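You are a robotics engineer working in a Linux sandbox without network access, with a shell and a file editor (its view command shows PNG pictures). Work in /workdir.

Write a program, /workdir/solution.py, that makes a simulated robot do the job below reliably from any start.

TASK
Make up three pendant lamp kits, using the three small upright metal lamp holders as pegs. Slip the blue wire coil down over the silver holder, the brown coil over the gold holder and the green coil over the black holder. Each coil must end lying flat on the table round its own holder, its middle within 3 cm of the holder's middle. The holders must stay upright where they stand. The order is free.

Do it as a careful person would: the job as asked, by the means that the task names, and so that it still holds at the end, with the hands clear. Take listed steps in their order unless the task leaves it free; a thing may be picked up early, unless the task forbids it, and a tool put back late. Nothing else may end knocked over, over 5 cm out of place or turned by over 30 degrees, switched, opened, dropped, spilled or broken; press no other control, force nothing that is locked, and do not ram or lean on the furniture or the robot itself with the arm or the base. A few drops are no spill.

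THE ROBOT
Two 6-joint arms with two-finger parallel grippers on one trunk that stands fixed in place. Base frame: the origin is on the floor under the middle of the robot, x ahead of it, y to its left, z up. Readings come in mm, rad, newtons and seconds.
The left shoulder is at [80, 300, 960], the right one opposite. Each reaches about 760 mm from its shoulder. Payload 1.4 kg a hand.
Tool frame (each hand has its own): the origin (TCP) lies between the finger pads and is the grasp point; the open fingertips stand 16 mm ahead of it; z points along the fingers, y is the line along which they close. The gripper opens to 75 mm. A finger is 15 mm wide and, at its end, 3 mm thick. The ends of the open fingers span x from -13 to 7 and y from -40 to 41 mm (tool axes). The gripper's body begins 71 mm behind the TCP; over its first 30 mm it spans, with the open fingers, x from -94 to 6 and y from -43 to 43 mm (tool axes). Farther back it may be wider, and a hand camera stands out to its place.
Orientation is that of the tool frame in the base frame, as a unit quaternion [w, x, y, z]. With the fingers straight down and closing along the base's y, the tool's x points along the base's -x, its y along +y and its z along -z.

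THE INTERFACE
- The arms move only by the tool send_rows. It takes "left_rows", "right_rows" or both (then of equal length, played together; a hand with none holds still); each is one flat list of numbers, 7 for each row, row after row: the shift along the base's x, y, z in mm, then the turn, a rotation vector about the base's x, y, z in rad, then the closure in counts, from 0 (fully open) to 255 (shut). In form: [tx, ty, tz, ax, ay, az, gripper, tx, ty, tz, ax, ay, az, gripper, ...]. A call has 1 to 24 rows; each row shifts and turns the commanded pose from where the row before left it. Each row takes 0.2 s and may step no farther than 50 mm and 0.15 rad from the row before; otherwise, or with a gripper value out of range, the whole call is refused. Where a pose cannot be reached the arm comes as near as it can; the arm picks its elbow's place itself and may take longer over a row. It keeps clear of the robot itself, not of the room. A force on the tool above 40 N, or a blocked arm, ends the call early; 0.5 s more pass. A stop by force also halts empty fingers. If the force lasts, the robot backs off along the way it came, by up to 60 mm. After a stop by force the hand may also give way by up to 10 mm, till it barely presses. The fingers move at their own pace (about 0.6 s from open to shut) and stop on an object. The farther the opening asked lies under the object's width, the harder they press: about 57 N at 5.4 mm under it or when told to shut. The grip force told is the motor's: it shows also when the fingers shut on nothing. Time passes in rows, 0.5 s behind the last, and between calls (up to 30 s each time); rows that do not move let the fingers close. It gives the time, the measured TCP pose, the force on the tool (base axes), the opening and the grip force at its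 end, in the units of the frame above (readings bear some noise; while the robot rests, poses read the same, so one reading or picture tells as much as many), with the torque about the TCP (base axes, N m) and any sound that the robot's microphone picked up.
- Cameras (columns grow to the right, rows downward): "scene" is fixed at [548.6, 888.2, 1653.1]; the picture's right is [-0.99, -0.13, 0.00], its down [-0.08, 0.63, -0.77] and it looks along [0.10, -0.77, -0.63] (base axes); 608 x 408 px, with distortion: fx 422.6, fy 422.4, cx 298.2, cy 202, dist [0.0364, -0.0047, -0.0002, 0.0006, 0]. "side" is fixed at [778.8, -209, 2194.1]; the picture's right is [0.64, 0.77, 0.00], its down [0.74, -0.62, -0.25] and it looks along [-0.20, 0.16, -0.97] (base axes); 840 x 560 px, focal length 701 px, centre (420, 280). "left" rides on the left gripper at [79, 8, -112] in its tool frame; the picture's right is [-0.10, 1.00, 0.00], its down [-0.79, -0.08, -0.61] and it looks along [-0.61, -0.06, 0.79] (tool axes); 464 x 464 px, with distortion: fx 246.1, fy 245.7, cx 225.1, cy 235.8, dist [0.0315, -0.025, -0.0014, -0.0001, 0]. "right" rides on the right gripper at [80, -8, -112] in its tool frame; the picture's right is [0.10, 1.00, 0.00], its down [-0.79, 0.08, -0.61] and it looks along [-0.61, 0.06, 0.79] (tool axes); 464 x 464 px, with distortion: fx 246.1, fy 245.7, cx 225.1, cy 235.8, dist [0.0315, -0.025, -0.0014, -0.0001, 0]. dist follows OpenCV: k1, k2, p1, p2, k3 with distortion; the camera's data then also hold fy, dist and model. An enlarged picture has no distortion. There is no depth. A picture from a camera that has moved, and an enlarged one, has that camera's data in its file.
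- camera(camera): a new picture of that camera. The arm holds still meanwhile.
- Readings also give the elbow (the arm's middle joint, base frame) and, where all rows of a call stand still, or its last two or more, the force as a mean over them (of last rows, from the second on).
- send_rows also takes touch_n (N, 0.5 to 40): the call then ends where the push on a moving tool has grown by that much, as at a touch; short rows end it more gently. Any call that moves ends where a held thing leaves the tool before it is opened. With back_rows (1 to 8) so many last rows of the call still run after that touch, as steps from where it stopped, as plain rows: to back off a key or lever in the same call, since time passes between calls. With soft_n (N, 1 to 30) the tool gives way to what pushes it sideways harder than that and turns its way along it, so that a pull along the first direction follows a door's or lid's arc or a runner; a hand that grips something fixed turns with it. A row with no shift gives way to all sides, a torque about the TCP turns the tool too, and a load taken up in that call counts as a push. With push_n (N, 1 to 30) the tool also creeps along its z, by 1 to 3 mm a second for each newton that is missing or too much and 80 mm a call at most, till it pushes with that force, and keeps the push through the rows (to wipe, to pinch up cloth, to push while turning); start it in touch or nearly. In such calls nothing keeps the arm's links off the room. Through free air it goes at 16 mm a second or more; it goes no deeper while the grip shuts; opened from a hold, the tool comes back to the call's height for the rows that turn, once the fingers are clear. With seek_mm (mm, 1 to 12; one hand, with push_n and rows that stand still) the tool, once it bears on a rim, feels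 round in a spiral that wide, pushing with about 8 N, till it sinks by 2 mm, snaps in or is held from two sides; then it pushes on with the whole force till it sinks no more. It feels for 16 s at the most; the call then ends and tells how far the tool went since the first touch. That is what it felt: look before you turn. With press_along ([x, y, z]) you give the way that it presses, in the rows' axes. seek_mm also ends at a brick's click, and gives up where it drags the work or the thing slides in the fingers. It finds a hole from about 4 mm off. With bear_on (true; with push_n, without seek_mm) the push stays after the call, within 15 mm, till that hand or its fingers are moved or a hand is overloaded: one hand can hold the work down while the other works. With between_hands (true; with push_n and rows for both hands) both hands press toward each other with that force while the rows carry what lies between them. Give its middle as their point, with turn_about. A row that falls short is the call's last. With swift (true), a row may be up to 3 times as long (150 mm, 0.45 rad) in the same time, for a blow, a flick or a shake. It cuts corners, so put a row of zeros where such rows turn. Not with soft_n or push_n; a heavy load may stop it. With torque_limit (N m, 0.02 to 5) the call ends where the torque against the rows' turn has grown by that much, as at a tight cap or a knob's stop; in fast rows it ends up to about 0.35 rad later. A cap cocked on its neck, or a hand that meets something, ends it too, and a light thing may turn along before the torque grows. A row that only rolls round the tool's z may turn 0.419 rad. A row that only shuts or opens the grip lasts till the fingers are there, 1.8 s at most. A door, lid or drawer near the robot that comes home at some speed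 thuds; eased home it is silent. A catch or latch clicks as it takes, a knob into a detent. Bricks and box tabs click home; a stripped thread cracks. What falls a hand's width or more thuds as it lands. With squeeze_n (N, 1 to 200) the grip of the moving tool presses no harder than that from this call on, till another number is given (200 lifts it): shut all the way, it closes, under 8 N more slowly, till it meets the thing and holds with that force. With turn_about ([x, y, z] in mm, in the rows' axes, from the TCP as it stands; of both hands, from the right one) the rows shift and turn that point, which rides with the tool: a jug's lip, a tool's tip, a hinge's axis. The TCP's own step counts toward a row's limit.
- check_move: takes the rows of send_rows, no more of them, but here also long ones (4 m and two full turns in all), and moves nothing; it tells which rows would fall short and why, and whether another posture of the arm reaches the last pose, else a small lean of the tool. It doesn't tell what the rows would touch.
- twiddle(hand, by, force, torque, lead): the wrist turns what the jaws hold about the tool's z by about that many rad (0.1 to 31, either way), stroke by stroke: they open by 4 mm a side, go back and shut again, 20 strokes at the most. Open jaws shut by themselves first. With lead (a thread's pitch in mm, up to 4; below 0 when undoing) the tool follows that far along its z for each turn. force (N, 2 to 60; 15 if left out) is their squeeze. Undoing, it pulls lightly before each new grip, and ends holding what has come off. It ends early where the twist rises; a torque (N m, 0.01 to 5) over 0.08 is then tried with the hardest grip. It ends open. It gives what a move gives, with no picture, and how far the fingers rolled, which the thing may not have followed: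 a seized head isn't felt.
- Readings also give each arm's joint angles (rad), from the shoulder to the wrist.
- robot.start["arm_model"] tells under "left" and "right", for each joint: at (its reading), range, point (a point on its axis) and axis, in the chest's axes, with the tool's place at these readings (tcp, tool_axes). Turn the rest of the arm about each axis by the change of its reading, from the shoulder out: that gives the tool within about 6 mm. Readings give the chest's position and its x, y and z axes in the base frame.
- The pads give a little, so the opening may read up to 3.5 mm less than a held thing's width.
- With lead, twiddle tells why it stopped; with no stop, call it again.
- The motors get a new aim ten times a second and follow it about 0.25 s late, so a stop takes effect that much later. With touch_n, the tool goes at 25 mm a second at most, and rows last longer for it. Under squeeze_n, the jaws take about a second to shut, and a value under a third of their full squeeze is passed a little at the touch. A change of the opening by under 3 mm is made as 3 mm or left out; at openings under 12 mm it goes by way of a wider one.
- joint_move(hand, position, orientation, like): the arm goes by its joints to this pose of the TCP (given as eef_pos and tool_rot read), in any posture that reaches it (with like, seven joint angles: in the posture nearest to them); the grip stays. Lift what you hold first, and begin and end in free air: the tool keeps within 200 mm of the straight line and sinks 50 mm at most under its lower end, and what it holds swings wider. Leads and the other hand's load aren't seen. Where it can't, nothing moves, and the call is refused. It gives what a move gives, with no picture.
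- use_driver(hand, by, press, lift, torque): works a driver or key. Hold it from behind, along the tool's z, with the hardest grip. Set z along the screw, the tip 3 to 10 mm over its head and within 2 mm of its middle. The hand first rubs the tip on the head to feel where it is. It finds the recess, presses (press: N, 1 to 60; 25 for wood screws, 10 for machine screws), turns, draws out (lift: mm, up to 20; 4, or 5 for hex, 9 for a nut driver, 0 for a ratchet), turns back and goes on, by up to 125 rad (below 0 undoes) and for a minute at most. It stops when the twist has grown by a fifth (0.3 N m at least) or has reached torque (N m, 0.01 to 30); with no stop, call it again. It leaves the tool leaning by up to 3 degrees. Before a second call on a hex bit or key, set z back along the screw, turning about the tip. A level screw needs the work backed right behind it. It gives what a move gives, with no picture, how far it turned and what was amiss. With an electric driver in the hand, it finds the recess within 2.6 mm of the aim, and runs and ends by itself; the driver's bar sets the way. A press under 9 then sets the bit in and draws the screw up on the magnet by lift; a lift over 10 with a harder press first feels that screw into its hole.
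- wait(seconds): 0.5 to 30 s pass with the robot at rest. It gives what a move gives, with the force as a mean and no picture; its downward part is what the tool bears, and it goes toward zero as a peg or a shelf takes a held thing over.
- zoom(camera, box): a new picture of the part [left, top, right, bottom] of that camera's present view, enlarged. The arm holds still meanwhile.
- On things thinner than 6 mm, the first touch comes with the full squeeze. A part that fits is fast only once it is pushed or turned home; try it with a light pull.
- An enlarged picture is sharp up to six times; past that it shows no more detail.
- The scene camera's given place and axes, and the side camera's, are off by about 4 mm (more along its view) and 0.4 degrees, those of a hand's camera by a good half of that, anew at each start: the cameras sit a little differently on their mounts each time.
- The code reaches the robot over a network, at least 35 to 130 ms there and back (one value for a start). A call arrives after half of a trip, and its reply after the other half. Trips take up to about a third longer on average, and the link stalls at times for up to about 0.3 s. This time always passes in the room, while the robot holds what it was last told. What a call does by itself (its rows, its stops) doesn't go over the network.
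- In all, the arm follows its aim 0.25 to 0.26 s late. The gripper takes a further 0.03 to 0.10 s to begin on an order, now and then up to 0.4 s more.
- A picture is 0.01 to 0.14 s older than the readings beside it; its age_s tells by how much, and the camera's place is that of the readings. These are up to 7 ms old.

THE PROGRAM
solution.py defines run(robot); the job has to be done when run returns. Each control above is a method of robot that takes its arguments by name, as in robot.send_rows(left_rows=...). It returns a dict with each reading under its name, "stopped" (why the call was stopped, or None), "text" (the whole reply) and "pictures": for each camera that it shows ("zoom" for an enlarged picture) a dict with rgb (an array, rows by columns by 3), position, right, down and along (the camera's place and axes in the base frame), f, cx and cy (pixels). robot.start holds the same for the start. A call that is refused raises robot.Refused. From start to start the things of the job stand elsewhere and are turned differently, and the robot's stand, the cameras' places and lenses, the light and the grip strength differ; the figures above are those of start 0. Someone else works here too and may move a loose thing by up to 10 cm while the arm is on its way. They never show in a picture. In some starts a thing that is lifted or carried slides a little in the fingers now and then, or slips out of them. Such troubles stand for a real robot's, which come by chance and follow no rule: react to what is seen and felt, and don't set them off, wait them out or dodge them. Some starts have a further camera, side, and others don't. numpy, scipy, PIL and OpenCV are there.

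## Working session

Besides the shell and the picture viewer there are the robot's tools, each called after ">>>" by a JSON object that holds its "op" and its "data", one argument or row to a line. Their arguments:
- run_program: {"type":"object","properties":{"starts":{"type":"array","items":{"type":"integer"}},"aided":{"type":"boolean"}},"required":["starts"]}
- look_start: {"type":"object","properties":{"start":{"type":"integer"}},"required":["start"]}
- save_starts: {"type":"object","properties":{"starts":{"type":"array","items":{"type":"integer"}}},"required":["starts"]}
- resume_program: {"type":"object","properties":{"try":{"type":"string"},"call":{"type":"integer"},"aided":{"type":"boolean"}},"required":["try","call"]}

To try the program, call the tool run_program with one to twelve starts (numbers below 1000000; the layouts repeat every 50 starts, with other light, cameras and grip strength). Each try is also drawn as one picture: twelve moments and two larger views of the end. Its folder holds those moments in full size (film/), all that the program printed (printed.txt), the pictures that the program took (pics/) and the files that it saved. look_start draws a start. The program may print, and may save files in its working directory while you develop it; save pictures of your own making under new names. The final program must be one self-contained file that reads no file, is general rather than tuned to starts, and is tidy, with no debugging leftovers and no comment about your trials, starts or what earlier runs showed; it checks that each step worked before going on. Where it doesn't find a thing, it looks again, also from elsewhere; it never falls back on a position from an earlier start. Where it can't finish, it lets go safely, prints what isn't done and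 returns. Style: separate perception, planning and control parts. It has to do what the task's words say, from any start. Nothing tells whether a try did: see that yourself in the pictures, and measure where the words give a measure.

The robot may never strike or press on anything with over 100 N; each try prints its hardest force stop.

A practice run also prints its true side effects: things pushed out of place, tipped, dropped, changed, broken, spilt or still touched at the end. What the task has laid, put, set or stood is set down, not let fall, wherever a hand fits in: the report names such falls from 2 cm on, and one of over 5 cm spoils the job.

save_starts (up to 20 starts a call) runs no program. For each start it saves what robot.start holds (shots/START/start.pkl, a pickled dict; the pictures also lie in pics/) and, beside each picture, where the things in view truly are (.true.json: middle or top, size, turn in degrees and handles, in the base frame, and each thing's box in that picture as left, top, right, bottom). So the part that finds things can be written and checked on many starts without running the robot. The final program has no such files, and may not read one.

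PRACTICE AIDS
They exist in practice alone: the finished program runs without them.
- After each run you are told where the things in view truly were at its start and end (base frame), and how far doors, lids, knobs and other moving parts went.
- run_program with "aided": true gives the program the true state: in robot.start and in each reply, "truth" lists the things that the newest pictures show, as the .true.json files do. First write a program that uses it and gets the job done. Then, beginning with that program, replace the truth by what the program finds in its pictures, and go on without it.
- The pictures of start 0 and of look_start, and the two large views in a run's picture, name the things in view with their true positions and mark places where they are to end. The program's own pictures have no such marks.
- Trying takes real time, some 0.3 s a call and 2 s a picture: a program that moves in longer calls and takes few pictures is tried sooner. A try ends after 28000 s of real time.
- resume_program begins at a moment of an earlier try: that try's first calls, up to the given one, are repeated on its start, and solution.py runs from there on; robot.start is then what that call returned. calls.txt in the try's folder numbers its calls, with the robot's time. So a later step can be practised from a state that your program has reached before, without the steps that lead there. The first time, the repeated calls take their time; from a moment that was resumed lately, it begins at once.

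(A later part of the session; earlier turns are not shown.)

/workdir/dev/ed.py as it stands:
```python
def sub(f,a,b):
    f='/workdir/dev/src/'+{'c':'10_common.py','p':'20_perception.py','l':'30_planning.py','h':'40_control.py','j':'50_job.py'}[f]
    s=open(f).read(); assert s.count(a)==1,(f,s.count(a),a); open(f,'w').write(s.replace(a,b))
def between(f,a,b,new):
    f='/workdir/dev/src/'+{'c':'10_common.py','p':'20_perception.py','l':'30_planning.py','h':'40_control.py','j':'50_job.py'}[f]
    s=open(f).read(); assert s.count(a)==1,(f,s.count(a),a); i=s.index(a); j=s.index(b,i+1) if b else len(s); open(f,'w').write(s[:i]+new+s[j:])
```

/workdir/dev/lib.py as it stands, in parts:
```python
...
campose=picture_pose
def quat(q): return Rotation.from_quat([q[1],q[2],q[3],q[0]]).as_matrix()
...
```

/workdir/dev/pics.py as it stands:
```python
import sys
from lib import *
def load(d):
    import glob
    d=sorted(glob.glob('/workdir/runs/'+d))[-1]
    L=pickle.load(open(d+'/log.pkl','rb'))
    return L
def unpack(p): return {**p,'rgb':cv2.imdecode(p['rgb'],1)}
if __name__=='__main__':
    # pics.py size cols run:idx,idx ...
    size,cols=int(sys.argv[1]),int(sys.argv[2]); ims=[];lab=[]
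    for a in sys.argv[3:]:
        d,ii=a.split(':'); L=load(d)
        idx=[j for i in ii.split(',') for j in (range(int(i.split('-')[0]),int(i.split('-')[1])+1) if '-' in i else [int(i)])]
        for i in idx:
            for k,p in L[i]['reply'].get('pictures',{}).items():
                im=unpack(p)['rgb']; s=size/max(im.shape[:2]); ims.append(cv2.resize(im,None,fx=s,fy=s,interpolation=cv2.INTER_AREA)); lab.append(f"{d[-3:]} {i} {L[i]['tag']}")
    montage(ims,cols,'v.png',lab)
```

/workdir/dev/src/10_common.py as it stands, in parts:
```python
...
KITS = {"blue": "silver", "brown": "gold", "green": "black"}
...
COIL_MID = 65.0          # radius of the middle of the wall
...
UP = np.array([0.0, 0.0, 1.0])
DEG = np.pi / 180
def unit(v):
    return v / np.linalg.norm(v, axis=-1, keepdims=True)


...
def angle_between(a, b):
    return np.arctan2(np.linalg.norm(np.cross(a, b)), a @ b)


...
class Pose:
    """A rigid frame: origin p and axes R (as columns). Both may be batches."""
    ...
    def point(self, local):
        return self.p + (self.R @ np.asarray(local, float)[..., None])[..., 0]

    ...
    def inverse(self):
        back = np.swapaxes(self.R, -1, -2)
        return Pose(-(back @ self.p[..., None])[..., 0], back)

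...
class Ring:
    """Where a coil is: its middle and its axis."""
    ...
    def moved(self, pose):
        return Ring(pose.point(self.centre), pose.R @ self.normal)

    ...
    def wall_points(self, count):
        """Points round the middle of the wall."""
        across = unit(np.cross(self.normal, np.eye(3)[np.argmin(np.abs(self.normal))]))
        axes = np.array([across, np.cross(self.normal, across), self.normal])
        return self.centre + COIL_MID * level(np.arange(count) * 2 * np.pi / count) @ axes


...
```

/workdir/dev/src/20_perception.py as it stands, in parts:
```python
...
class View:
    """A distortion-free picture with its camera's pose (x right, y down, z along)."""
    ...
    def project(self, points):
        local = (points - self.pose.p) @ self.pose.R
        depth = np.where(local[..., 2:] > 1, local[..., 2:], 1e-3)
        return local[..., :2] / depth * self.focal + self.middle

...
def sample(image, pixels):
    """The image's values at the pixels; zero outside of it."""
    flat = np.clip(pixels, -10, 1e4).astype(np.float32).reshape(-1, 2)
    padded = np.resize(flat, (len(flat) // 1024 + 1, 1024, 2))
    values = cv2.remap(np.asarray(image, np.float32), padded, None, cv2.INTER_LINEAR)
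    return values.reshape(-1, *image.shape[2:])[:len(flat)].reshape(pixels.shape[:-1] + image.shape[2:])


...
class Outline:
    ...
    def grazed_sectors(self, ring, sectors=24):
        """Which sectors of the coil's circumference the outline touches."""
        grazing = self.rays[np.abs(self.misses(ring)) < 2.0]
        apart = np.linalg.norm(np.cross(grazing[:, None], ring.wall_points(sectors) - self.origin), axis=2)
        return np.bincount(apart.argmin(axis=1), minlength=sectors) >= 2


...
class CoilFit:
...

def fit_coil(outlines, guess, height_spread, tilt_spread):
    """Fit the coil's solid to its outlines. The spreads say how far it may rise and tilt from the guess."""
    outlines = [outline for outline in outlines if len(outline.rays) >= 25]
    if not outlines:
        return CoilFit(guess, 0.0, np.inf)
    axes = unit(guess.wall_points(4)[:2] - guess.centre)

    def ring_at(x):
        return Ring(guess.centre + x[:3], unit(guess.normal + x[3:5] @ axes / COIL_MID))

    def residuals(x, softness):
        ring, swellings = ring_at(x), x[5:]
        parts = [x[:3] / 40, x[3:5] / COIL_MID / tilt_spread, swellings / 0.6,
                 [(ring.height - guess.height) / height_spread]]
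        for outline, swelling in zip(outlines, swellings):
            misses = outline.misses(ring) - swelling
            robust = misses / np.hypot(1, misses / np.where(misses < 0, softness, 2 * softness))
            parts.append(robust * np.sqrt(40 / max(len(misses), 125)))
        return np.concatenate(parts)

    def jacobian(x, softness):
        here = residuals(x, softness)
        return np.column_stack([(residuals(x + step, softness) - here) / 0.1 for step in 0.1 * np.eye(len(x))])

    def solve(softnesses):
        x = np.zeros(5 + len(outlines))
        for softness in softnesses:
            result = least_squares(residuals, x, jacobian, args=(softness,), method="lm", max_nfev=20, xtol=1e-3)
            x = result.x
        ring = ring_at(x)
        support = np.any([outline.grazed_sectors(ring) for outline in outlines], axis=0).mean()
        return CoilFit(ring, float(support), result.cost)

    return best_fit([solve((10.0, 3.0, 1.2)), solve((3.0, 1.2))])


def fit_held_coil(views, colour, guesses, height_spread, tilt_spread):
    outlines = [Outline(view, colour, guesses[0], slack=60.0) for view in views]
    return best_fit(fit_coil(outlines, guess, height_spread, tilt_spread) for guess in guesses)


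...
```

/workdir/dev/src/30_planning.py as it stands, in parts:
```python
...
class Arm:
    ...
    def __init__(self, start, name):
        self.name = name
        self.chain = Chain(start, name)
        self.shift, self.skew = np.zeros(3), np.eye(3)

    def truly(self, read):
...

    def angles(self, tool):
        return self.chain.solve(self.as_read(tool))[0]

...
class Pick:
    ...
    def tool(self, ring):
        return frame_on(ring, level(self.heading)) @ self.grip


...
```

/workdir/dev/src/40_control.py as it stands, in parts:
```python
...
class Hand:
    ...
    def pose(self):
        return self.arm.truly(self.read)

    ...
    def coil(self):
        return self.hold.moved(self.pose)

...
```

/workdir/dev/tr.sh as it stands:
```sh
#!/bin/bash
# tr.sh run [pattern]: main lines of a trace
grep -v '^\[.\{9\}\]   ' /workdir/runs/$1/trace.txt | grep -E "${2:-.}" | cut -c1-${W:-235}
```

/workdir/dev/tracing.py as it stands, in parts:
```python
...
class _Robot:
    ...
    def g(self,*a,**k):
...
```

```bash
cd /workdir/dev; cat > /tmp/e.py <<'E'
import sys; sys.path.insert(0,'/workdir/dev')
from ed import *
between('l','''        self.shift, self.skew = np.zeros(3), np.eye(3)
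''','''    def angles(self, tool):''','''        self.pivot = self.chain.wrist - self.chain.link * UP     # in tool axes: about where the arm gives most
        self.shift, self.skew = np.zeros(3), np.eye(3)

    def truly(self, read):
        R = self.skew @ read.R
        return Pose(read.point(self.pivot) + self.shift - R @ self.pivot, R)

    def as_read(self, tool):
        R = self.skew.T @ tool.R
        return Pose(tool.point(self.pivot) - self.shift - R @ self.pivot, R)

    def calibrate(self, read, tool):
        self.shift, self.skew = tool.point(self.pivot) - read.point(self.pivot), tool.R @ read.R.T

''')
between('p','''def fit_coil(''','''    def jacobian(''','''def fit_coil(outlines, guess, height_spread, tilt_spread):
    """Fit the coil's solid to its outlines. The spreads say how far it may rise and tilt from the guess.

    In each view the coil may seem a little thicker and a little larger than it is.
    """
    outlines = [outline for outline in outlines if len(outline.rays) >= 25]
    if not outlines:
        return CoilFit(guess, 0.0, np.inf)
    axes = unit(guess.wall_points(4)[:2] - guess.centre)

    def ring_at(x):
        return Ring(guess.centre + x[:3], unit(guess.normal + x[3:5] @ axes / COIL_MID))

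    def seemings(x):
        ring = ring_at(x)
        return [Ring(ring.centre + (outline.origin - ring.centre) * growth / COIL_MID, ring.normal)
                for outline, growth in zip(outlines, x[5::2])]

    def residuals(x, softness):
        parts = [x[:3] / 40, x[3:5] / COIL_MID / tilt_spread, x[5::2] / 1.0, x[6::2] / 0.6,
                 [(ring_at(x).height - guess.height) / height_spread]]
        for outline, seeming, swelling in zip(outlines, seemings(x), x[6::2]):
            misses = outline.misses(seeming) - swelling
            robust = misses / np.hypot(1, misses / np.where(misses < 0, softness, 2 * softness))
            parts.append(robust * np.sqrt(40 / max(len(misses), 125)))
        return np.concatenate(parts)

''')
sub('p','x = np.zeros(5 + len(outlines))','x = np.zeros(5 + 2 * len(outlines))')
sub('p','''        ring = ring_at(x)
        support = np.any([outline.grazed_sectors(ring) for outline in outlines], axis=0).mean()
        return CoilFit(ring, float(support), result.cost)''','''        grazed = [outline.grazed_sectors(seeming) for outline, seeming in zip(outlines, seemings(x))]
        return CoilFit(ring_at(x), float(np.any(grazed, axis=0).mean()), result.cost)''')
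E
cp -r src src_v2a; python3 /tmp/e.py
cat > t33.py <<'E'
from pics import *
import glob
# hand-view fits, each from the nominal grip: offset of the coil in tool axes
for d in sys.argv[1:]:
 for dd in sorted(glob.glob('../runs/'+d)):
    L=load(dd.split('/')[-1]); first=None; out=[]
    for i,e in enumerate(L):
        if e['tag']=='close' and L[i-1]['tag']!='close': first=None; out.append('\n  ')
        if e['call']!='camera' or e['tag']!='track': continue
        n=e['kw']['camera']; h=e['state']['hands'][n]; pose=Pose(*h['pose'])
        if first is None: first=Ring(*h['hold']); cnt=0
        cnt+=1
        if cnt>5: continue
        st=L[0]['reply']; mount=Pose(np.array(st[n+'_eef_pos']),quat(st[n+'_tool_rot'])).inverse()@campose(st['pictures'][n])
        v=View(unpack(e['reply']['pictures'][n]),pose@mount); g=first.moved(pose)
        col=max(KITS,key=lambda c:sample(v.paint[c],v.project(g.wall_points(60))).sum())
        f=fit_held_coil([v],col,[Ring(g.centre+s*pose.R[:,2],g.normal) for s in(0,14,28)],10.,10*DEG); H=f.ring.moved(pose.inverse())
        out.append(f'{i}{col[:2]} {f.support:.2f}/{f.misfit:.0f} '+'(%.0f,%.0f,%.0f)'%tuple(H.centre-first.centre)+f'{angle_between(H.normal,first.normal)/DEG:.0f} |')
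    print(dd[-11:],' '.join(out),flush=True)
E
time python3 t33.py 008_start2 '009_start[26]' 009_start19 010_start56 '011_start5[148]' | cut -c1-200
```

```text
/008_start2 
   29bl 0.83/8 (4,-8,24)1 | 34bl 0.83/8 (4,-7,26)1 | 39bl 0.83/8 (4,-7,26)1 | 44bl 0.71/12 (4,-5,27)4 | 51bl 0.79/8 (5,-7,27)3 | 
   160gr 0.75/9 (-1,-1,2)2 | 165gr 0.88/10 (0,-1,-0)3 | 170gr 0.88/8 (1,-2,-1)3 | 175gr 0.83/7 (1,-1,-0)3 | 
   204br 0.71/11 (-1,2,-0)1 | 209br 0.75/16 (-2,0,3)1 | 217br 0.83/15 (-2,0,2)1 | 222br 0.71/18 (-3,1,2)1 |
/009_start2 
   30bl 0.83/7 (-1,-5,0)0 | 35bl 0.79/5 (-1,-6,-1)1 | 41bl 0.79/6 (0,-6,2)1 | 46bl 0.83/6 (0,-5,2)1 | 
   73gr 0.58/8 (-1,-2,2)1 | 78gr 0.75/9 (-0,-2,1)1 | 83gr 0.75/10 (-0,-1,1)1 | 88gr 0.79/9 (0,-1,0)1 | 
   
   136br 0.58/11 (1,-3,-1)0 | 
   164br 0.54/15 (-3,-0,6)1 | 168br 0.50/9 (1,-3,1)2 | 176br 0.54/10 (2,-3,1)2 | 181br 0.46/9 (2,-4,-0)2 |
/009_start6 
   30bl 0.75/6 (-1,5,2)3 | 35bl 0.75/6 (-0,5,2)3 | 41bl 0.88/7 (-0,5,2)3 | 46bl 0.83/5 (-0,5,2)3 | 
   71gr 0.71/8 (-2,-4,2)1 | 76gr 0.88/9 (-0,-5,7)1 | 81gr 0.79/8 (-0,-5,7)1 | 86gr 0.79/9 (-0,-4,7)1 | 
   116br 0.58/13 (0,-4,-1)0 | 122br 0.50/11 (0,-3,0)1 | 126br 0.58/10 (0,-4,-1)1 | 131br 0.50/12 (1,-4,-1)1 |
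009_start19 
   29bl 0.88/7 (-1,-2,-0)1 | 34bl 0.83/5 (-1,-0,0)1 | 39bl 0.83/6 (-1,-0,0)1 | 44bl 0.71/6 (-1,-0,0)1 | 
   72gr 0.83/11 (0,0,0)1 | 77gr 0.96/14 (-1,-0,1)1 | 82gr 0.92/13 (-1,-0,2)1 | 87gr 0.92/12 (-1,-0,2)0 | 
   117br 0.79/10 (3,2,-3)1 | 123br 0.58/19 (1,-1,3)4 | 129br 0.50/21 (1,-1,5)5 | 134br 0.50/21 (1,-2,3)6 |
010_start56 
   23bl 0.75/7 (-0,4,1)4 | 28bl 0.75/6 (-1,3,0)4 | 31bl 0.83/5 (-0,3,-0)4 | 34bl 0.71/11 (-0,2,0)4 | 38bl 0.75/7 (-0,2,0)4 | 
   75br 0.54/11 (1,3,-1)1 | 78br 0.54/8 (0,1,1)0 | 82br 0.54/8 (0,2,-1)0 | 86br 0.50/8 (1,2,-0)0 | 91br 0.54/8 (0,2,-1)1 | 
   116gr 0.88/8 (-1,1,2)1 | 120gr 0.92/11 (-2,0,2)2 | 126gr 0.83/11 (-2,0,2)1 | 130gr 0.88/11 (-1,1,2)2 | 134gr 0.83/12 (-2,-1,2)1 |
011_start51 
   24gr 0.88/10 (-2,-1,1)1 | 
   
   70bl 0.79/11 (0,-6,-0)1 | 74bl 0.83/9 (-1,-4,1)1 | 77bl 0.75/9 (-0,-5,-1)1 | 81bl 0.79/9 (0,-5,-1)1 | 
   
   126br 0.54/16 (-1,2,6)1 | 129br 0.54/16 (-1,1,6)1 | 134br 0.54/14 (-2,1,8)2 | 138br 0.54/14 (-3,1,9)2 | 
   165br 0.58/8 (0,2,-3)1 | 
   189br 0.71/10 (2,2,-1)1 | 193br 0.54/7 (1,2,-1)1 | 197br 0.58/7 (1,2,-0)1 | 202br 0.54/6 (1,2,-0)1 | 206br 0.54/9 (2,1,-1)0 |
011_start54 
   23bl 0.58/6 (1,-3,-2)1 | 27bl 0.75/5 (1,-3,-2)0 | 30bl 0.71/6 (0,-2,-1)1 | 34bl 0.71/5 (1,-2,-1)0 | 
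   57gr 0.79/7 (-1,-3,3)0 | 61gr 0.71/5 (-1,-4,1)1 | 65gr 0.83/7 (0,-3,1)0 | 69gr 0.79/6 (-0,-3,1)0 | 76gr 0.79/6 (-0,-4,1)1 | 
   102br 0.58/10 (1,9,-2)1 | 107br 0.62/10 (1,8,-1)1 | 
   131br 0.67/9 (-0,6,-1)1 | 135br 0.58/10 (-1,5,1)1 | 140br 0.71/11 (-2,4,2)1 | 145br 0.71/13 (-1,4,1)1 | 149br 0.58/12 (-1,5,1)1 |
011_start58 
   27gr 0.67/9 (-2,-6,2)1 | 32gr 0.67/9 (-2,-6,2)1 | 36gr 0.67/8 (-1,-7,1)1 | 40gr 0.67/9 (-1,-6,1)1 | 46gr 0.75/8 (-1,-7,1)1 | 
   128bl 0.75/11 (-1,-3,-0)0 | 132bl 0.88/9 (-1,-2,5)1 | 137bl 0.88/8 (-0,-2,5)1 | 141bl 0.79/9 (-1,-1,5)1 | 147bl 0.79/8 (-0,-2,5)1 | 
   
   190br 0.54/10 (2,4,-2)1 | 195br 0.67/10 (1,3,1)0 | 198br 0.67/11 (1,4,0)0 | 202br 0.67/11 (1,3,-0)0 | 211br 0.67/11 (1,3,0)0 | 
   237br 0.62/16 (-1,-3,1)0 | 243br 0.54/10 (-1,-3,1)0 | 249br 0.50/11 (-1,-3,1)0 | 253br 0.50/12 (-1,-3,1)0 | 258br 0.50/11 (-1,-3,1)0 | 
   318br 0.54/16 (2,3,-5)1 | 
   340br 0.58/15 (3,-1,-3)1 | 
   360br 0.71/12 (0,0,1)0 | 
   383br 0.92/18 (-1,2,2)2 | 386br 0.88/14 (0,0,4)2 | 389br 0.83/13 (1,1,1)1 |
real	2m9.666s
user	2m9.199s
sys	0m0.320s
```

```bash
cd /workdir/dev; W=200 ./tr.sh 011_start58 | grep -v 'measure.*\(blue\|green\)' | sed -n '91,140p' | sed 's/skew.*gap/gap/'; python3 pics.py 400 4 011_start58:290,299,304,319,323,341,362,384
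```

```text
[292 398.6] lift SETBACK stopped in row 9 (right hand): the arm was blocked; the commanded pose
[292 398.6] deliver SETBACK stopped in row 9 (right hand): the arm was blocked; the commanded pose
[293 402.6] STOP/SOUND stopped in row 15 (right hand): the arm was blocked; the commanded pose is now the measured one []
[302 419.4] measure scene brown ['coil', 'holder'] ring [724.7 -98.1 894.5] tilt 0 h 0 err [-1.3 -4.1 -0.5] dt 0 holder [885.5  53.5] tie 144 hat 255 off 221 
[302 419.4] PICK brown right cost 4.3 heading -13 side -1 lean 36 cant 30 goal [-340.6 -141.8   14.5]
[307 433.0] sight ring [724.5 -97.8 894.5] tilt 0 h 0 err [-1.5 -3.8 -0.5] dt 0 holder [885.5  53.5] RELERR [-2.   1.7] tie 146 shift [  0.1  -9.9 -10.6] skew [-2.   4.2  0. ]
[317 448.1] TOOK brown right cost 4.3 heading -13 side -1 lean 36 cant 30 goal [-340.6 -141.8   14.5] gap 32.7
[319 448.1] track* ring [725.5 -96.6 897.4] tilt 2 h 1 err [-0.5 -2.6  1.4] dt 2 holder [886.  53.] RELERR [-1.5  3.4] shift [ -2.4  -9.4 -13.7] gap 32
[320 453.6] STOP/SOUND stopped in row 10 (right hand): the held thing left the tool; the commanded pose is now the measured one []
[320 453.6] slide SETBACK stopped in row 10 (right hand): the held thing left the tool; the comm
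[326 462.5] measure scene brown ['coil', 'holder'] ring [ 711.7 -108.   894.5] tilt 0 h 0 err [-2.3 -4.  -0.5] dt 0 holder [886.   53.5] RELERR [-3.3  1.5] tie 140 hat 250 off 238 
[326 462.5] PICK brown right cost 4.0 heading -18 side -1 lean 36 cant 30 goal [-323.4 -178.2   14.5]
[331 475.1] sight ring [ 711.6 -107.7  894.5] tilt 0 h 0 err [-2.4 -3.7 -0.5] dt 0 holder [886.   53.5] RELERR [-3.4  1.8] tie 142 shift [  0.6 -10.  -11.4] skew [-1.7  3.9  0. ]
[339 488.8] TOOK brown right cost 4.0 heading -18 side -1 lean 36 cant 30 goal [-323.4 -178.2   14.5] gap 33.2
[341 488.8] track* ring [ 711.8 -107.1  896.1] tilt 1 h 0 err [-1.2 -3.1  0.1] dt 1 holder [885.5  53.5] RELERR [-1.7  2.4] shift [ -1.3  -8.6 -13. ] skew [-2.1  3.7 -0. ] grip [ 9.8  3.1 26.3] 0.39 g
[342 493.9] STOP/SOUND stopped in row 10 (right hand): the held thing left the tool; the commanded pose is now the measured one []
[342 493.9] slide SETBACK stopped in row 10 (right hand): the held thing left the tool; the comm
[348 502.8] measure scene brown ['coil', 'holder'] ring [ 676.5 -113.6  894.5] tilt 0 h 0 err [-1.5 -3.6 -0.5] dt 0 holder [885.5  53.5] RELERR [-2.   1.9] tie 138 hat 260 off 268 
[348 502.8] PICK brown right cost 2.3 heading 26 side -1 lean 0 cant 30 goal [-323.9 -201.8   14.5]
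[352 513.4] sight ring [ 675.8 -113.4  894.5] tilt 0 h 0 err [-2.2 -3.4 -0.5] dt 0 holder [885.5  53.5] RELERR [-2.7  2.1] tie 140 shift [-1.2 -7.9 -8.4] skew [-2.7  4.   0. ]
[359 524.8] TOOK brown right cost 2.3 heading 26 side -1 lean 0 cant 30 goal [-323.9 -201.8   14.5] gap 33.5
[361 524.8] track* ring [ 676.7 -112.3  896.6] tilt 1 h 1 err [-1.3 -2.3  0.6] dt 1 holder [885.5  53. ] RELERR [-1.8  3.7] shift [-1.6 -7.8 -8.2] gap 
[362 530.3] STOP/SOUND stopped in row 13 (right hand): the held thing left the tool; the commanded pose is now the measured one []
[362 530.3] slide SETBACK stopped in row 13 (right hand): the held thing left the tool; the comm
[369 541.1] measure scene brown ['coil', 'holder'] ring [ 613.6 -132.7  894.5] tilt 0 h 0 err [-2.4 -3.7 -0.5] dt 0 holder [886.  53.] RELERR [-3.4  2.3] tie 136 hat 276 off 330 
[369 541.1] PICK brown right cost 1.0 heading 24 side -1 lean 0 cant 20 goal [-315.4 -198.7   14.5]
[373 551.8] sight ring [ 613.7 -132.5  894.5] tilt 0 h 0 err [-2.3 -3.5 -0.5] dt 0 holder [886.  53.] RELERR [-3.3  2.5] tie 140 shift [-2.4 -5.8 -7.5] skew [-2.8  3.7  0. ]
[382 566.2] TOOK brown right cost 1.0 heading 24 side -1 lean 0 cant 20 goal [-315.4 -198.7   14.5] gap 30.5
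[384 566.2] track* ring [ 614.  -133.9  896.3] tilt 1 h 1 err [-2.  -2.9  1.3] dt 1 holder [885.5  53.5] RELERR [-2.5  2.6] shift [-1.8 -4.4 -3.9] gap 
[387 569.6] track* ring [ 589.5 -143.4  897.9] tilt 2 h 1 err [-1.5 -3.4 -0.1] dt 0 holder [885.5  53.5] RELERR [-2.   2.1] shift [-2.5 -6.3 -5.1] gap 
[390 572.0] track* ring [ 575.5 -148.   896.8] tilt 1 h 0 err [-2.5 -4.  -0.2] dt 0 holder [886.  53.] RELERR [-3.5  2. ] shift [-1.9 -7.5 -7. ] gap 30
[398 588.2] measure scene brown ['coil', 'holder'] ring [ 574.3 -148.3  894.5] tilt 0 h 0 err [-2.7 -3.3 -0.5] dt 0 holder [886.   53.5] RELERR [-3.7  2.2] tie 134 hat 290 off 371 
[398 588.2] cpu 157
```

View /workdir/dev/v.png

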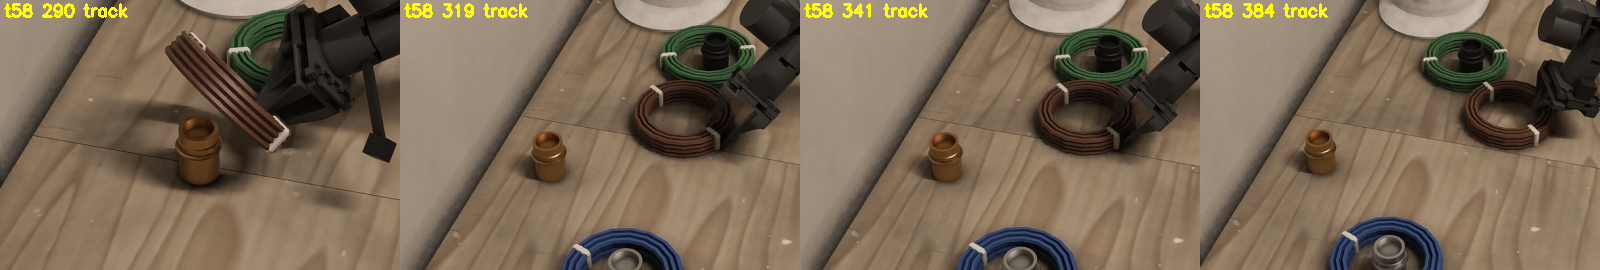

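```bash
cd /workdir/dev; f() { W=260 ./tr.sh $1 "$2" | sed 's/shift.*skew \[[^]]*\]//; s/holder \[[^]]*\]//; s/; the comma.*//' | cut -c1-170; }; f 011_start51 | grep -v 'measure.*blue\|survey\|deliver SET\|PICK' | sed -n '3,62p'; echo; f 011_start63 | sed -n '/TOOK green/,$p' | grep -v 'measure.*\(blue\|brown\)' | tail -12; python3 rel.py '011*'
```

```text
[ 14  19.9] sight ring [ 513.6 -329.5  894.5] tilt 0 h 0 err [ 8.6 -9.5 -0.5] dt 0  RELERR [ 0.1 -0.5] tie 162 
[ 22  31.5] TOOK green right cost 0.8 heading -42 side -1 lean 8 cant 0 goal None gap 22.8
[ 25  33.3] track ring [ 515.9 -329.8  915.2] tilt 2 h 19 err [  7.9 -10.8  -0.8] dt 2  RELERR [-0.6 -1.8]  grip [13.8 -4.7 17.6] -0.01 gap 22.8 sl 85
[ 26  38.2] STOP/SOUND stopped in row 15 (right hand): the held thing left the tool
[ 26  38.2] approach SETBACK stopped in row 15 (right hand): the held thing left the tool; the comm
[ 32  46.0] measure scene brown ['coil', 'holder'] ring [573.   13.2 894.5] tilt 0 h 0 err [  9.  -12.8  -0.5] dt 0  RELERR [-0.  -2.3] tie 34 hat 470 off 222 
[ 32  46.0] measure scene green ['coil', 'holder'] ring [ 659.4 -350.7  932.6] tilt 33 h 0 err [ 5.4 -9.7  2.6] dt 3  RELERR [-5.1 -4.7] tie 0 hat 132 off 36 
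[ 36  56.3] sight ring [ 662.2 -349.6  929.7] tilt 30 h 0 err [ 8.2 -8.6 -0.3] dt 0  RELERR [-0.3  0.4] tie 4 
[ 47  70.8] TOOK green right cost 0.4 heading -22 side -1 lean 0 cant 0 goal None gap 25.7
[ 49  74.4] STOP/SOUND stopped in row 1 (right hand): the held thing left the tool
[ 49  74.4] lift SETBACK stopped in row 1 (right hand): the held thing left the tool
[ 55  81.7] measure scene brown ['coil', 'holder'] ring [572.9  13.3 894.5] tilt 0 h 0 err [  8.9 -12.7  -0.5] dt 0  RELERR [-0.1 -2.2] tie 34 hat 470 off 222 
[ 55  81.7] measure scene green ['coil', 'holder'] ring [ 675.9 -389.8  894.5] tilt 0 h 0 err [ 8.9 -9.8 -0.5] dt 0  RELERR [0.9 0.7] tie 160 hat 98 off 26 SEATED
[ 59  91.9] sight ring [517.7 225.5 894.5] tilt 0 h 0 err [  9.7 -13.5  -0.5] dt 0  RELERR [-0.3 -0.5] tie 0 
[ 67 103.6] TOOK blue left cost 0.9 heading 22 side 1 lean 16 cant 0 goal None gap 22.1
[ 71 106.2] track ring [512.3 223.4 918.7] tilt 1 h 23 err [  9.3 -13.6  -0.3] dt 1  RELERR [-0.2 -0.1]  grip [19.2  2.7 15.3] 0.01 gap 22.1 sl 88
[ 75 113.0] track ring [573.4 205.8 970.5] tilt 37 h 34 err [11.4 -8.2 -4.5] dt 2  RELERR [1.9 5.3]  grip [18.   3.5 16.4] 0.0 gap 22.1 sl 150
[ 75 113.0] hook heading -1 tilt 32 depth 72 aside 0
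[ 78 116.0] track ring [622.7 211.3 963.7] tilt 32 h 32 err [10.7 -9.7 -3.3] dt 1  RELERR [1.2 3.8]  grip [18.7  2.9 15.1] 0.01 gap 22.1 sl 100
[ 82 120.6] track* ring [622.3 207.8 932.4] tilt 31 h 2 err [  9.3 -13.2   0.4] dt 1  RELERR [0.3 0.8]  grip [18.7  2.7 14.5] 0.01 gap 22.1 sl 118
[ 82 120.6] HOOKED True room 16
[ 90 134.6] measure scene brown ['coil', 'holder'] ring [572.9  13.2 894.5] tilt 0 h 0 err [  8.9 -12.8  -0.5] dt 0  RELERR [-0.1 -2.3] tie 34 hat 470 off 222 
[ 90 134.6] measure scene green ['coil', 'holder'] ring [ 675.9 -389.6  894.5] tilt 0 h 0 err [ 8.9 -9.6 -0.5] dt 0  RELERR [1.9 0.9] tie 160 hat 98 off 25 SEATED
[ 94 145.9] sight ring [573.1  13.2 894.5] tilt 0 h 0 err [  9.1 -12.8  -0.5] dt 0  RELERR [ 0.1 -2.3] tie 34 
[104 160.7] TOOK brown right cost 2.7 heading -33 side -1 lean 40 cant 0 goal None gap 22.1
[106 163.4] STOP/SOUND stopped in row 1 (right hand): the held thing left the tool
[106 163.4] lift SETBACK stopped in row 1 (right hand): the held thing left the tool
[112 171.5] measure scene brown ['coil', 'holder'] ring [575.4  17.5 894.5] tilt 0 h 0 err [  9.4 -12.5  -0.5] dt 0  RELERR [ 0.4 -2. ] tie 36 hat 466 off 223 
[112 171.5] measure scene green ['coil', 'holder'] ring [ 676.  -389.7  894.5] tilt 0 h 0 err [ 9.  -9.7 -0.5] dt 0  RELERR [1.5 0.8] tie 160 hat 98 off 25 SEATED
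[116 181.3] sight ring [575.6  17.2 894.5] tilt 0 h 0 err [  9.6 -12.8  -0.5] dt 0  RELERR [ 0.6 -2.3] tie 36 
[124 193.5] TOOK brown right cost 2.8 heading -31 side -1 lean 40 cant 0 goal None gap 22.1
[127 195.7] track ring [573.5  18.  922.5] tilt 1 h 27 err [  6.5 -14.    2.5] dt 1  RELERR [-2.  -3.5]  grip [16.2  5.5 13.3] 0.01 gap 22.1 sl 36
[130 202.0] track ring [ 674.3 -128.6  960.7] tilt 32 h 29 err [  5.3 -14.6   3.7] dt 0  RELERR [-3.2 -4.1]  grip [21.1  0.6 11.9] 0.0 gap 22.1 sl 79
[130 202.0] hook heading 6 tilt 36 depth 72 aside 0
[135 207.4] track SETBACK it can't be made out in the fingers
[135 207.4] hook_on SETBACK it can't be made out in the fingers
[139 213.8] track ring [ 558.4 -153.5  963.5] tilt 36 h 28 err [  8.4 -11.5   0.5] dt -0  RELERR [-0.6 -1. ]  grip [19.  -1.4 13.9] 0.01 gap 22.1 sl 189
[149 234.9] measure scene brown ['coil', 'holder'] ring [ 581.3 -150.1  894.5] tilt 0 h 0 err [  8.3 -12.1  -0.5] dt 0  RELERR [-0.7 -1.6] tie 72 hat 331 off 155 
[149 234.9] measure scene green ['coil', 'holder'] ring [ 675.9 -389.7  894.5] tilt 0 h 0 err [ 8.9 -9.7 -0.5] dt 0  RELERR [-0.1  0.3] tie 160 hat 98 off 26 SEATED
[153 243.5] sight ring [ 581.5 -150.1  894.5] tilt 0 h 0 err [  8.5 -12.1  -0.5] dt 0  RELERR [-0.5 -1.6] tie 74 
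[163 257.2] TOOK brown right cost 2.0 heading -41 side -1 lean 32 cant 0 goal None gap 22.1
[166 259.3] track ring [ 580.4 -151.   916.3] tilt 0 h 21 err [  6.4 -13.    1.3] dt 0  RELERR [-2.6 -2.5]  grip [15.4  4.8 19.9] 0.01 gap 22.1 sl 63
[167 263.6] STOP/SOUND stopped in row 8 (right hand): the held thing left the tool
[167 263.6] approach SETBACK stopped in row 8 (right hand): the held thing left the tool
[173 270.3] measure scene brown ['coil', 'holder'] ring [ 587.8 -146.7  894.5] tilt 0 h 0 err [  8.8 -11.7  -0.5] dt 0  RELERR [ 0.3 -1.2] tie 72 hat 329 off 148 
[173 270.3] measure scene green ['coil', 'holder'] ring [ 675.9 -389.7  894.5] tilt 0 h 0 err [ 8.9 -9.7 -0.5] dt 0  RELERR [1.4 0.8] tie 160 hat 98 off 25 SEATED
[177 278.9] sight ring [ 587.9 -146.5  894.5] tilt 0 h 0 err [  8.9 -11.5  -0.5] dt 0  RELERR [ 0.4 -1. ] tie 76 
[187 293.0] TOOK brown right cost 2.0 heading -41 side -1 lean 32 cant 0 goal None gap 22.1
[190 295.0] track ring [ 589.4 -144.2  919.1] tilt 1 h 24 err [  8.4 -11.2  -1.9] dt 1  RELERR [-0.6 -0.2]  grip [14.5  6.3 16. ] 0.0 gap 22.1 sl 58
[194 302.9] track ring [ 673.3 -127.   971.6] tilt 35 h 37 err [  4.3 -15.    5.6] dt -1  RELERR [-4.7 -4. ]  grip [16.   8.2 13.3] 0.03 gap 22.1 sl 77
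[198 307.9] track ring [ 678.  -139.6  953.7] tilt 37 h 17 err [ 10.  -10.6  -2.3] dt 2  RELERR [1.5 0.9]  grip [17.9  3.6 25. ] -0.01 gap 22.1 sl 83
[198 307.9] hook heading -3 tilt 36 depth 72 aside 0
[203 312.7] track ring [ 721.6 -141.2  964.8] tilt 36 h 29 err [ 10.6 -10.2  -2.2] dt 2  RELERR [1.6 0.8]  grip [16.2  7.  26.2] -0.01 gap 22.1 sl 44
[207 318.1] track* ring [ 715.8 -141.7  937. ] tilt 35 h 2 err [  6.8 -13.7   2. ] dt 1  RELERR [-2.2 -3.2]  grip [14.2 10.7 17.5] -0.0 gap 22.1 sl 57
[207 318.1] HOOKED True room 14
[214 333.9] measure scene brown ['coil', 'holder'] ring [ 742.  -139.3  894.5] tilt 0 h 0 err [  9.  -11.3  -0.5] dt 0  RELERR [ 0.  -0.8] tie 108 hat 263 off 6 SEATED
[214 333.9] measure scene green ['coil', 'holder'] ring [ 675.8 -389.5  894.5] tilt 0 h 0 err [ 8.8 -9.5 -0.5] dt 0  RELERR [-0.2  0.5] tie 160 hat 98 off 26 SEATED
[214 333.9] cpu 94

[149 227.1] TOOK green right cost 3.3 heading 5 side 1 lean 16 cant 0 goal None gap 21.9
[152 228.9] track ring [ 458.8 -412.6  918.8] tilt 0 h 24 err [5.8 9.4 2.8] dt 0  RELERR [0.3 5.4]  grip [16.2 -0.9 18.5] 0.0 gap 21.9 sl 131
[156 235.6] track ring [ 671.1 -369.7  968.2] tilt 36 h 33 err [ 4.1 12.3  6.2] dt 1  RELERR [-0.9  7.8]  grip [15.8 -0.6 19.1] -0.01 gap 21.9 sl 74
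[156 235.6] hook heading 26 tilt 40 depth 68 aside -15
[160 239.2] track ring [ 712.2 -357.4  969.3] tilt 40 h 30 err [ 4.2 14.6  7.3] dt 0  RELERR [-0.8 10.1]  grip [15.3 -0.5 19.3] -0.0 gap 21.9 sl 42
[163 241.2] track ring [ 711.3 -364.6  968.9] tilt 40 h 29 err [ 4.3 13.4  6.9] dt 0  RELERR [-0.7  8.9]  grip [15.2 -0.1 19.9] -0.01 gap 21.9 sl 42
[164 244.3] STOP/SOUND stopped in row 6 (right hand): the held thing left the tool
[164 244.3] lower SETBACK stopped in row 6 (right hand): the held thing left the tool
[164 244.3] hook_on SETBACK stopped in row 6 (right hand): the held thing left the tool
[164 244.3] deliver SETBACK stopped in row 6 (right hand): the held thing left the tool
[170 251.4] measure scene green ['coil', 'holder'] ring [ 758.1 -354.8  894.5] tilt 0 h 0 err [ 5.1  3.2 -0.5] dt 0  RELERR [-3.9 -1.3] tie 174 hat 69 off 27 SEATED
[170 251.4] cpu 72
011_start51 bl t31 aim(  5, -4) err(  0,  1) end(  4, -5) mv1 | br t35 aim(  3, -5) err( -2, -3) end(  6, -2) mv0
011_start54 bl t33 aim(  9,  3) err(  0, -1) end( 14,  4) mv0 | gr t33 aim(  7,  2) err(  1,  1) end( 11,  2) mv0 | br t33 aim( 13,  4) err(  1, -1) end( 11,  6) mv0
011_start57 bl t38 aim( 12, -2) err( -1,  1) end( 17, -5) mv0 | br t39 aim(  6, -4) err( -2,  2) end( 14,-10) mv1 | gr t44 aim( 12, 12) err(  1,  2) end( 14, 12) mv1
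011_start58 gr t33 aim( 10, -6) err(  1,  2) end( 15,-12) mv2 | bl t32 aim(  6, -3) err( -1,  1) end(  7, -7) mv1
011_start61 gr t33 aim( 13,  2) err(  2,  1) end( 21, -0) mv1 | bl t33 aim( 10,  1) err( -1, -1) end( 13,  1) mv2 | br t41 aim( 12,  1) err( -1, -3) end(  5,  5) mv0
011_start62 bl t33 aim(  6, -1) err( -0,  1) end( 13, -2) mv0 | gr t33 aim(  8,  1) err(  1,  2) end(  8, -2) mv1 | br t38 aim( 11, -2) err( -0,  2) end( 14, -4) mv0
011_start63 bl t32 aim( 12, -5) err( -0,  0) end( 10, -5) mv1 | br t45 aim( 10, -5) err(  0,  2) end( 15, -6) mv0
011_start64 gr t41 aim(  9,  2) err( -0,  0) end(  2,  2) mv0 | bl t40 aim(  3,  3) err( -1, -0) end(  6,  0) mv1 | br t37 aim( 12,  4) err(  0, -2) end(  9,  1) mv1
```

```bash
cd /workdir/dev; cat > f.sh <<'E'
#!/bin/bash
W=260 /workdir/dev/tr.sh $1 "$2" | sed 's/shift.*skew \[[^]]*\]//; s/; the comma.*//; s/err \[[^]]*\]//; s/\[.coil., .holder.\]//; s/  */ /g' | cut -c1-${C:-170}
E
chmod +x f.sh; ./f.sh 011_start57 | sed -n '/TOOK green/,$p' | grep -v 'measure.*\(blue\|brown\)'; python3 pics.py 500 3 011_start57:141,160,226
```

```text
[129 184.3] TOOK green right cost 3.3 heading 29 side 1 lean 16 cant 0 goal None gap 22.0
[132 186.1] track ring [ 534.9 -328.2 917.6] tilt 1 h 22 dt 1 holder [ 770. -257.] RELERR [2.9 2.8] grip [15.6 3.4 16.5] -0.01 gap 22.0 sl 77
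[137 192.9] track ring [ 698.3 -265.1 975.8] tilt 43 h 34 dt 0 holder [ 770. -257.5] RELERR [0.3 5.4] grip [15.3 2.6 15.6] -0.01 gap 22.0 sl 81
[137 192.9] hook heading 19 tilt 44 depth 68 aside -15
[141 196.4] track ring [ 743.2 -251.6 967.3] tilt 44 h 25 dt 0 holder [ 769.5 -257.5] RELERR [-0.3 4.9] grip [15.2 3. 16.1] -0.01 gap 22.0 sl 39
[145 200.4] track* ring [ 746.1 -253.5 944.8] tilt 44 h 2 dt 0 holder [ 769.5 -257.5] RELERR [0.6 2. ] grip [15. 2.9 15.9] -0.01 gap 22.0 sl 50
[145 200.4] HOOKED True room 14
[153 218.5] measure scene green ring [ 779.7 -240.8 898.2] tilt 3 h 0 dt -0 holder [ 770.5 -257. ] RELERR [ 0.2 -0.8] tie 90 hat 75 off 19 
[153 218.5] PICK green right cost 7.0 heading -30 side -1 lean 48 cant 30 goal [ 0. 24. 18.2]
[158 231.0] sight ring [ 779.6 -240.7 898.3] tilt 3 h 0 dt 0 holder [ 770.5 -257. ] RELERR [ 0.1 -0.7] tie 90 
[169 245.2] TOOK green right cost 7.0 heading -30 side -1 lean 48 cant 30 goal [ 0. 24. 18.2] gap 34.0
[171 245.2] track* ring [ 780. -240.6 898.1] tilt 3 h -0 dt 1 holder [ 771. -258.] RELERR [-0. -0.6] grip [ 9.6 6. 23. ] 0.34 gap 34.0 sl 32
[178 258.9] measure scene green ring [ 780.2 -239.7 897.9] tilt 3 h 0 dt 1 holder [ 770.5 -257.5] RELERR [-0.3 -0.2] tie 90 hat 76 off 20 
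[178 258.9] PICK green right cost 7.7 heading -30 side -1 lean 48 cant 30 goal [ 0. 24. 17.9]
[183 272.2] sight ring [ 780.3 -239.7 897.8] tilt 3 h 0 dt 1 holder [ 770.5 -257.5] RELERR [-0.2 -0.2] tie 90 
[193 286.4] TOOK green right cost 7.7 heading -30 side -1 lean 48 cant 30 goal [ 0. 24. 17.9] gap 31.5
[195 286.4] track* ring [ 779.4 -240.9 898.2] tilt 3 h -0 dt -0 holder [ 771. -258.] RELERR [-0.6 -0.9] grip [ 9.4 8.7 24.7] 0.32 gap 31.5 sl 26
[202 301.4] measure scene green ring [ 779.8 -239.7 897.9] tilt 3 h 0 dt 1 holder [ 770.5 -257. ] RELERR [ 0.3 -0.7] tie 88 hat 76 off 20 
[202 301.4] PICK green right cost 7.8 heading -32 side -1 lean 48 cant 30 goal [ 0. 24. 17.9]
[206 313.7] sight ring [ 780.2 -240.2 897.7] tilt 3 h 0 dt 1 holder [ 770.5 -257. ] RELERR [ 0.7 -1.2] tie 88 
[217 328.8] TOOK green right cost 7.8 heading -32 side -1 lean 48 cant 30 goal [ 0. 24. 17.9] gap 32.0
[219 328.8] track* ring [ 780.8 -239.4 895.1] tilt 0 h 0 dt 0 holder [ 770.5 -258. ] RELERR [ 0.3 -0.4] grip [ 8.4 6.4 26.3] 0.35 gap 32.0 sl 28
[226 342.5] measure scene green ring [ 780.8 -239.9 894.5] tilt 0 h 0 dt 0 holder [ 770.5 -257.5] RELERR [ 0.3 -1.4] tie 88 hat 76 off 20 SEATED
[226 342.5] cpu 95
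```

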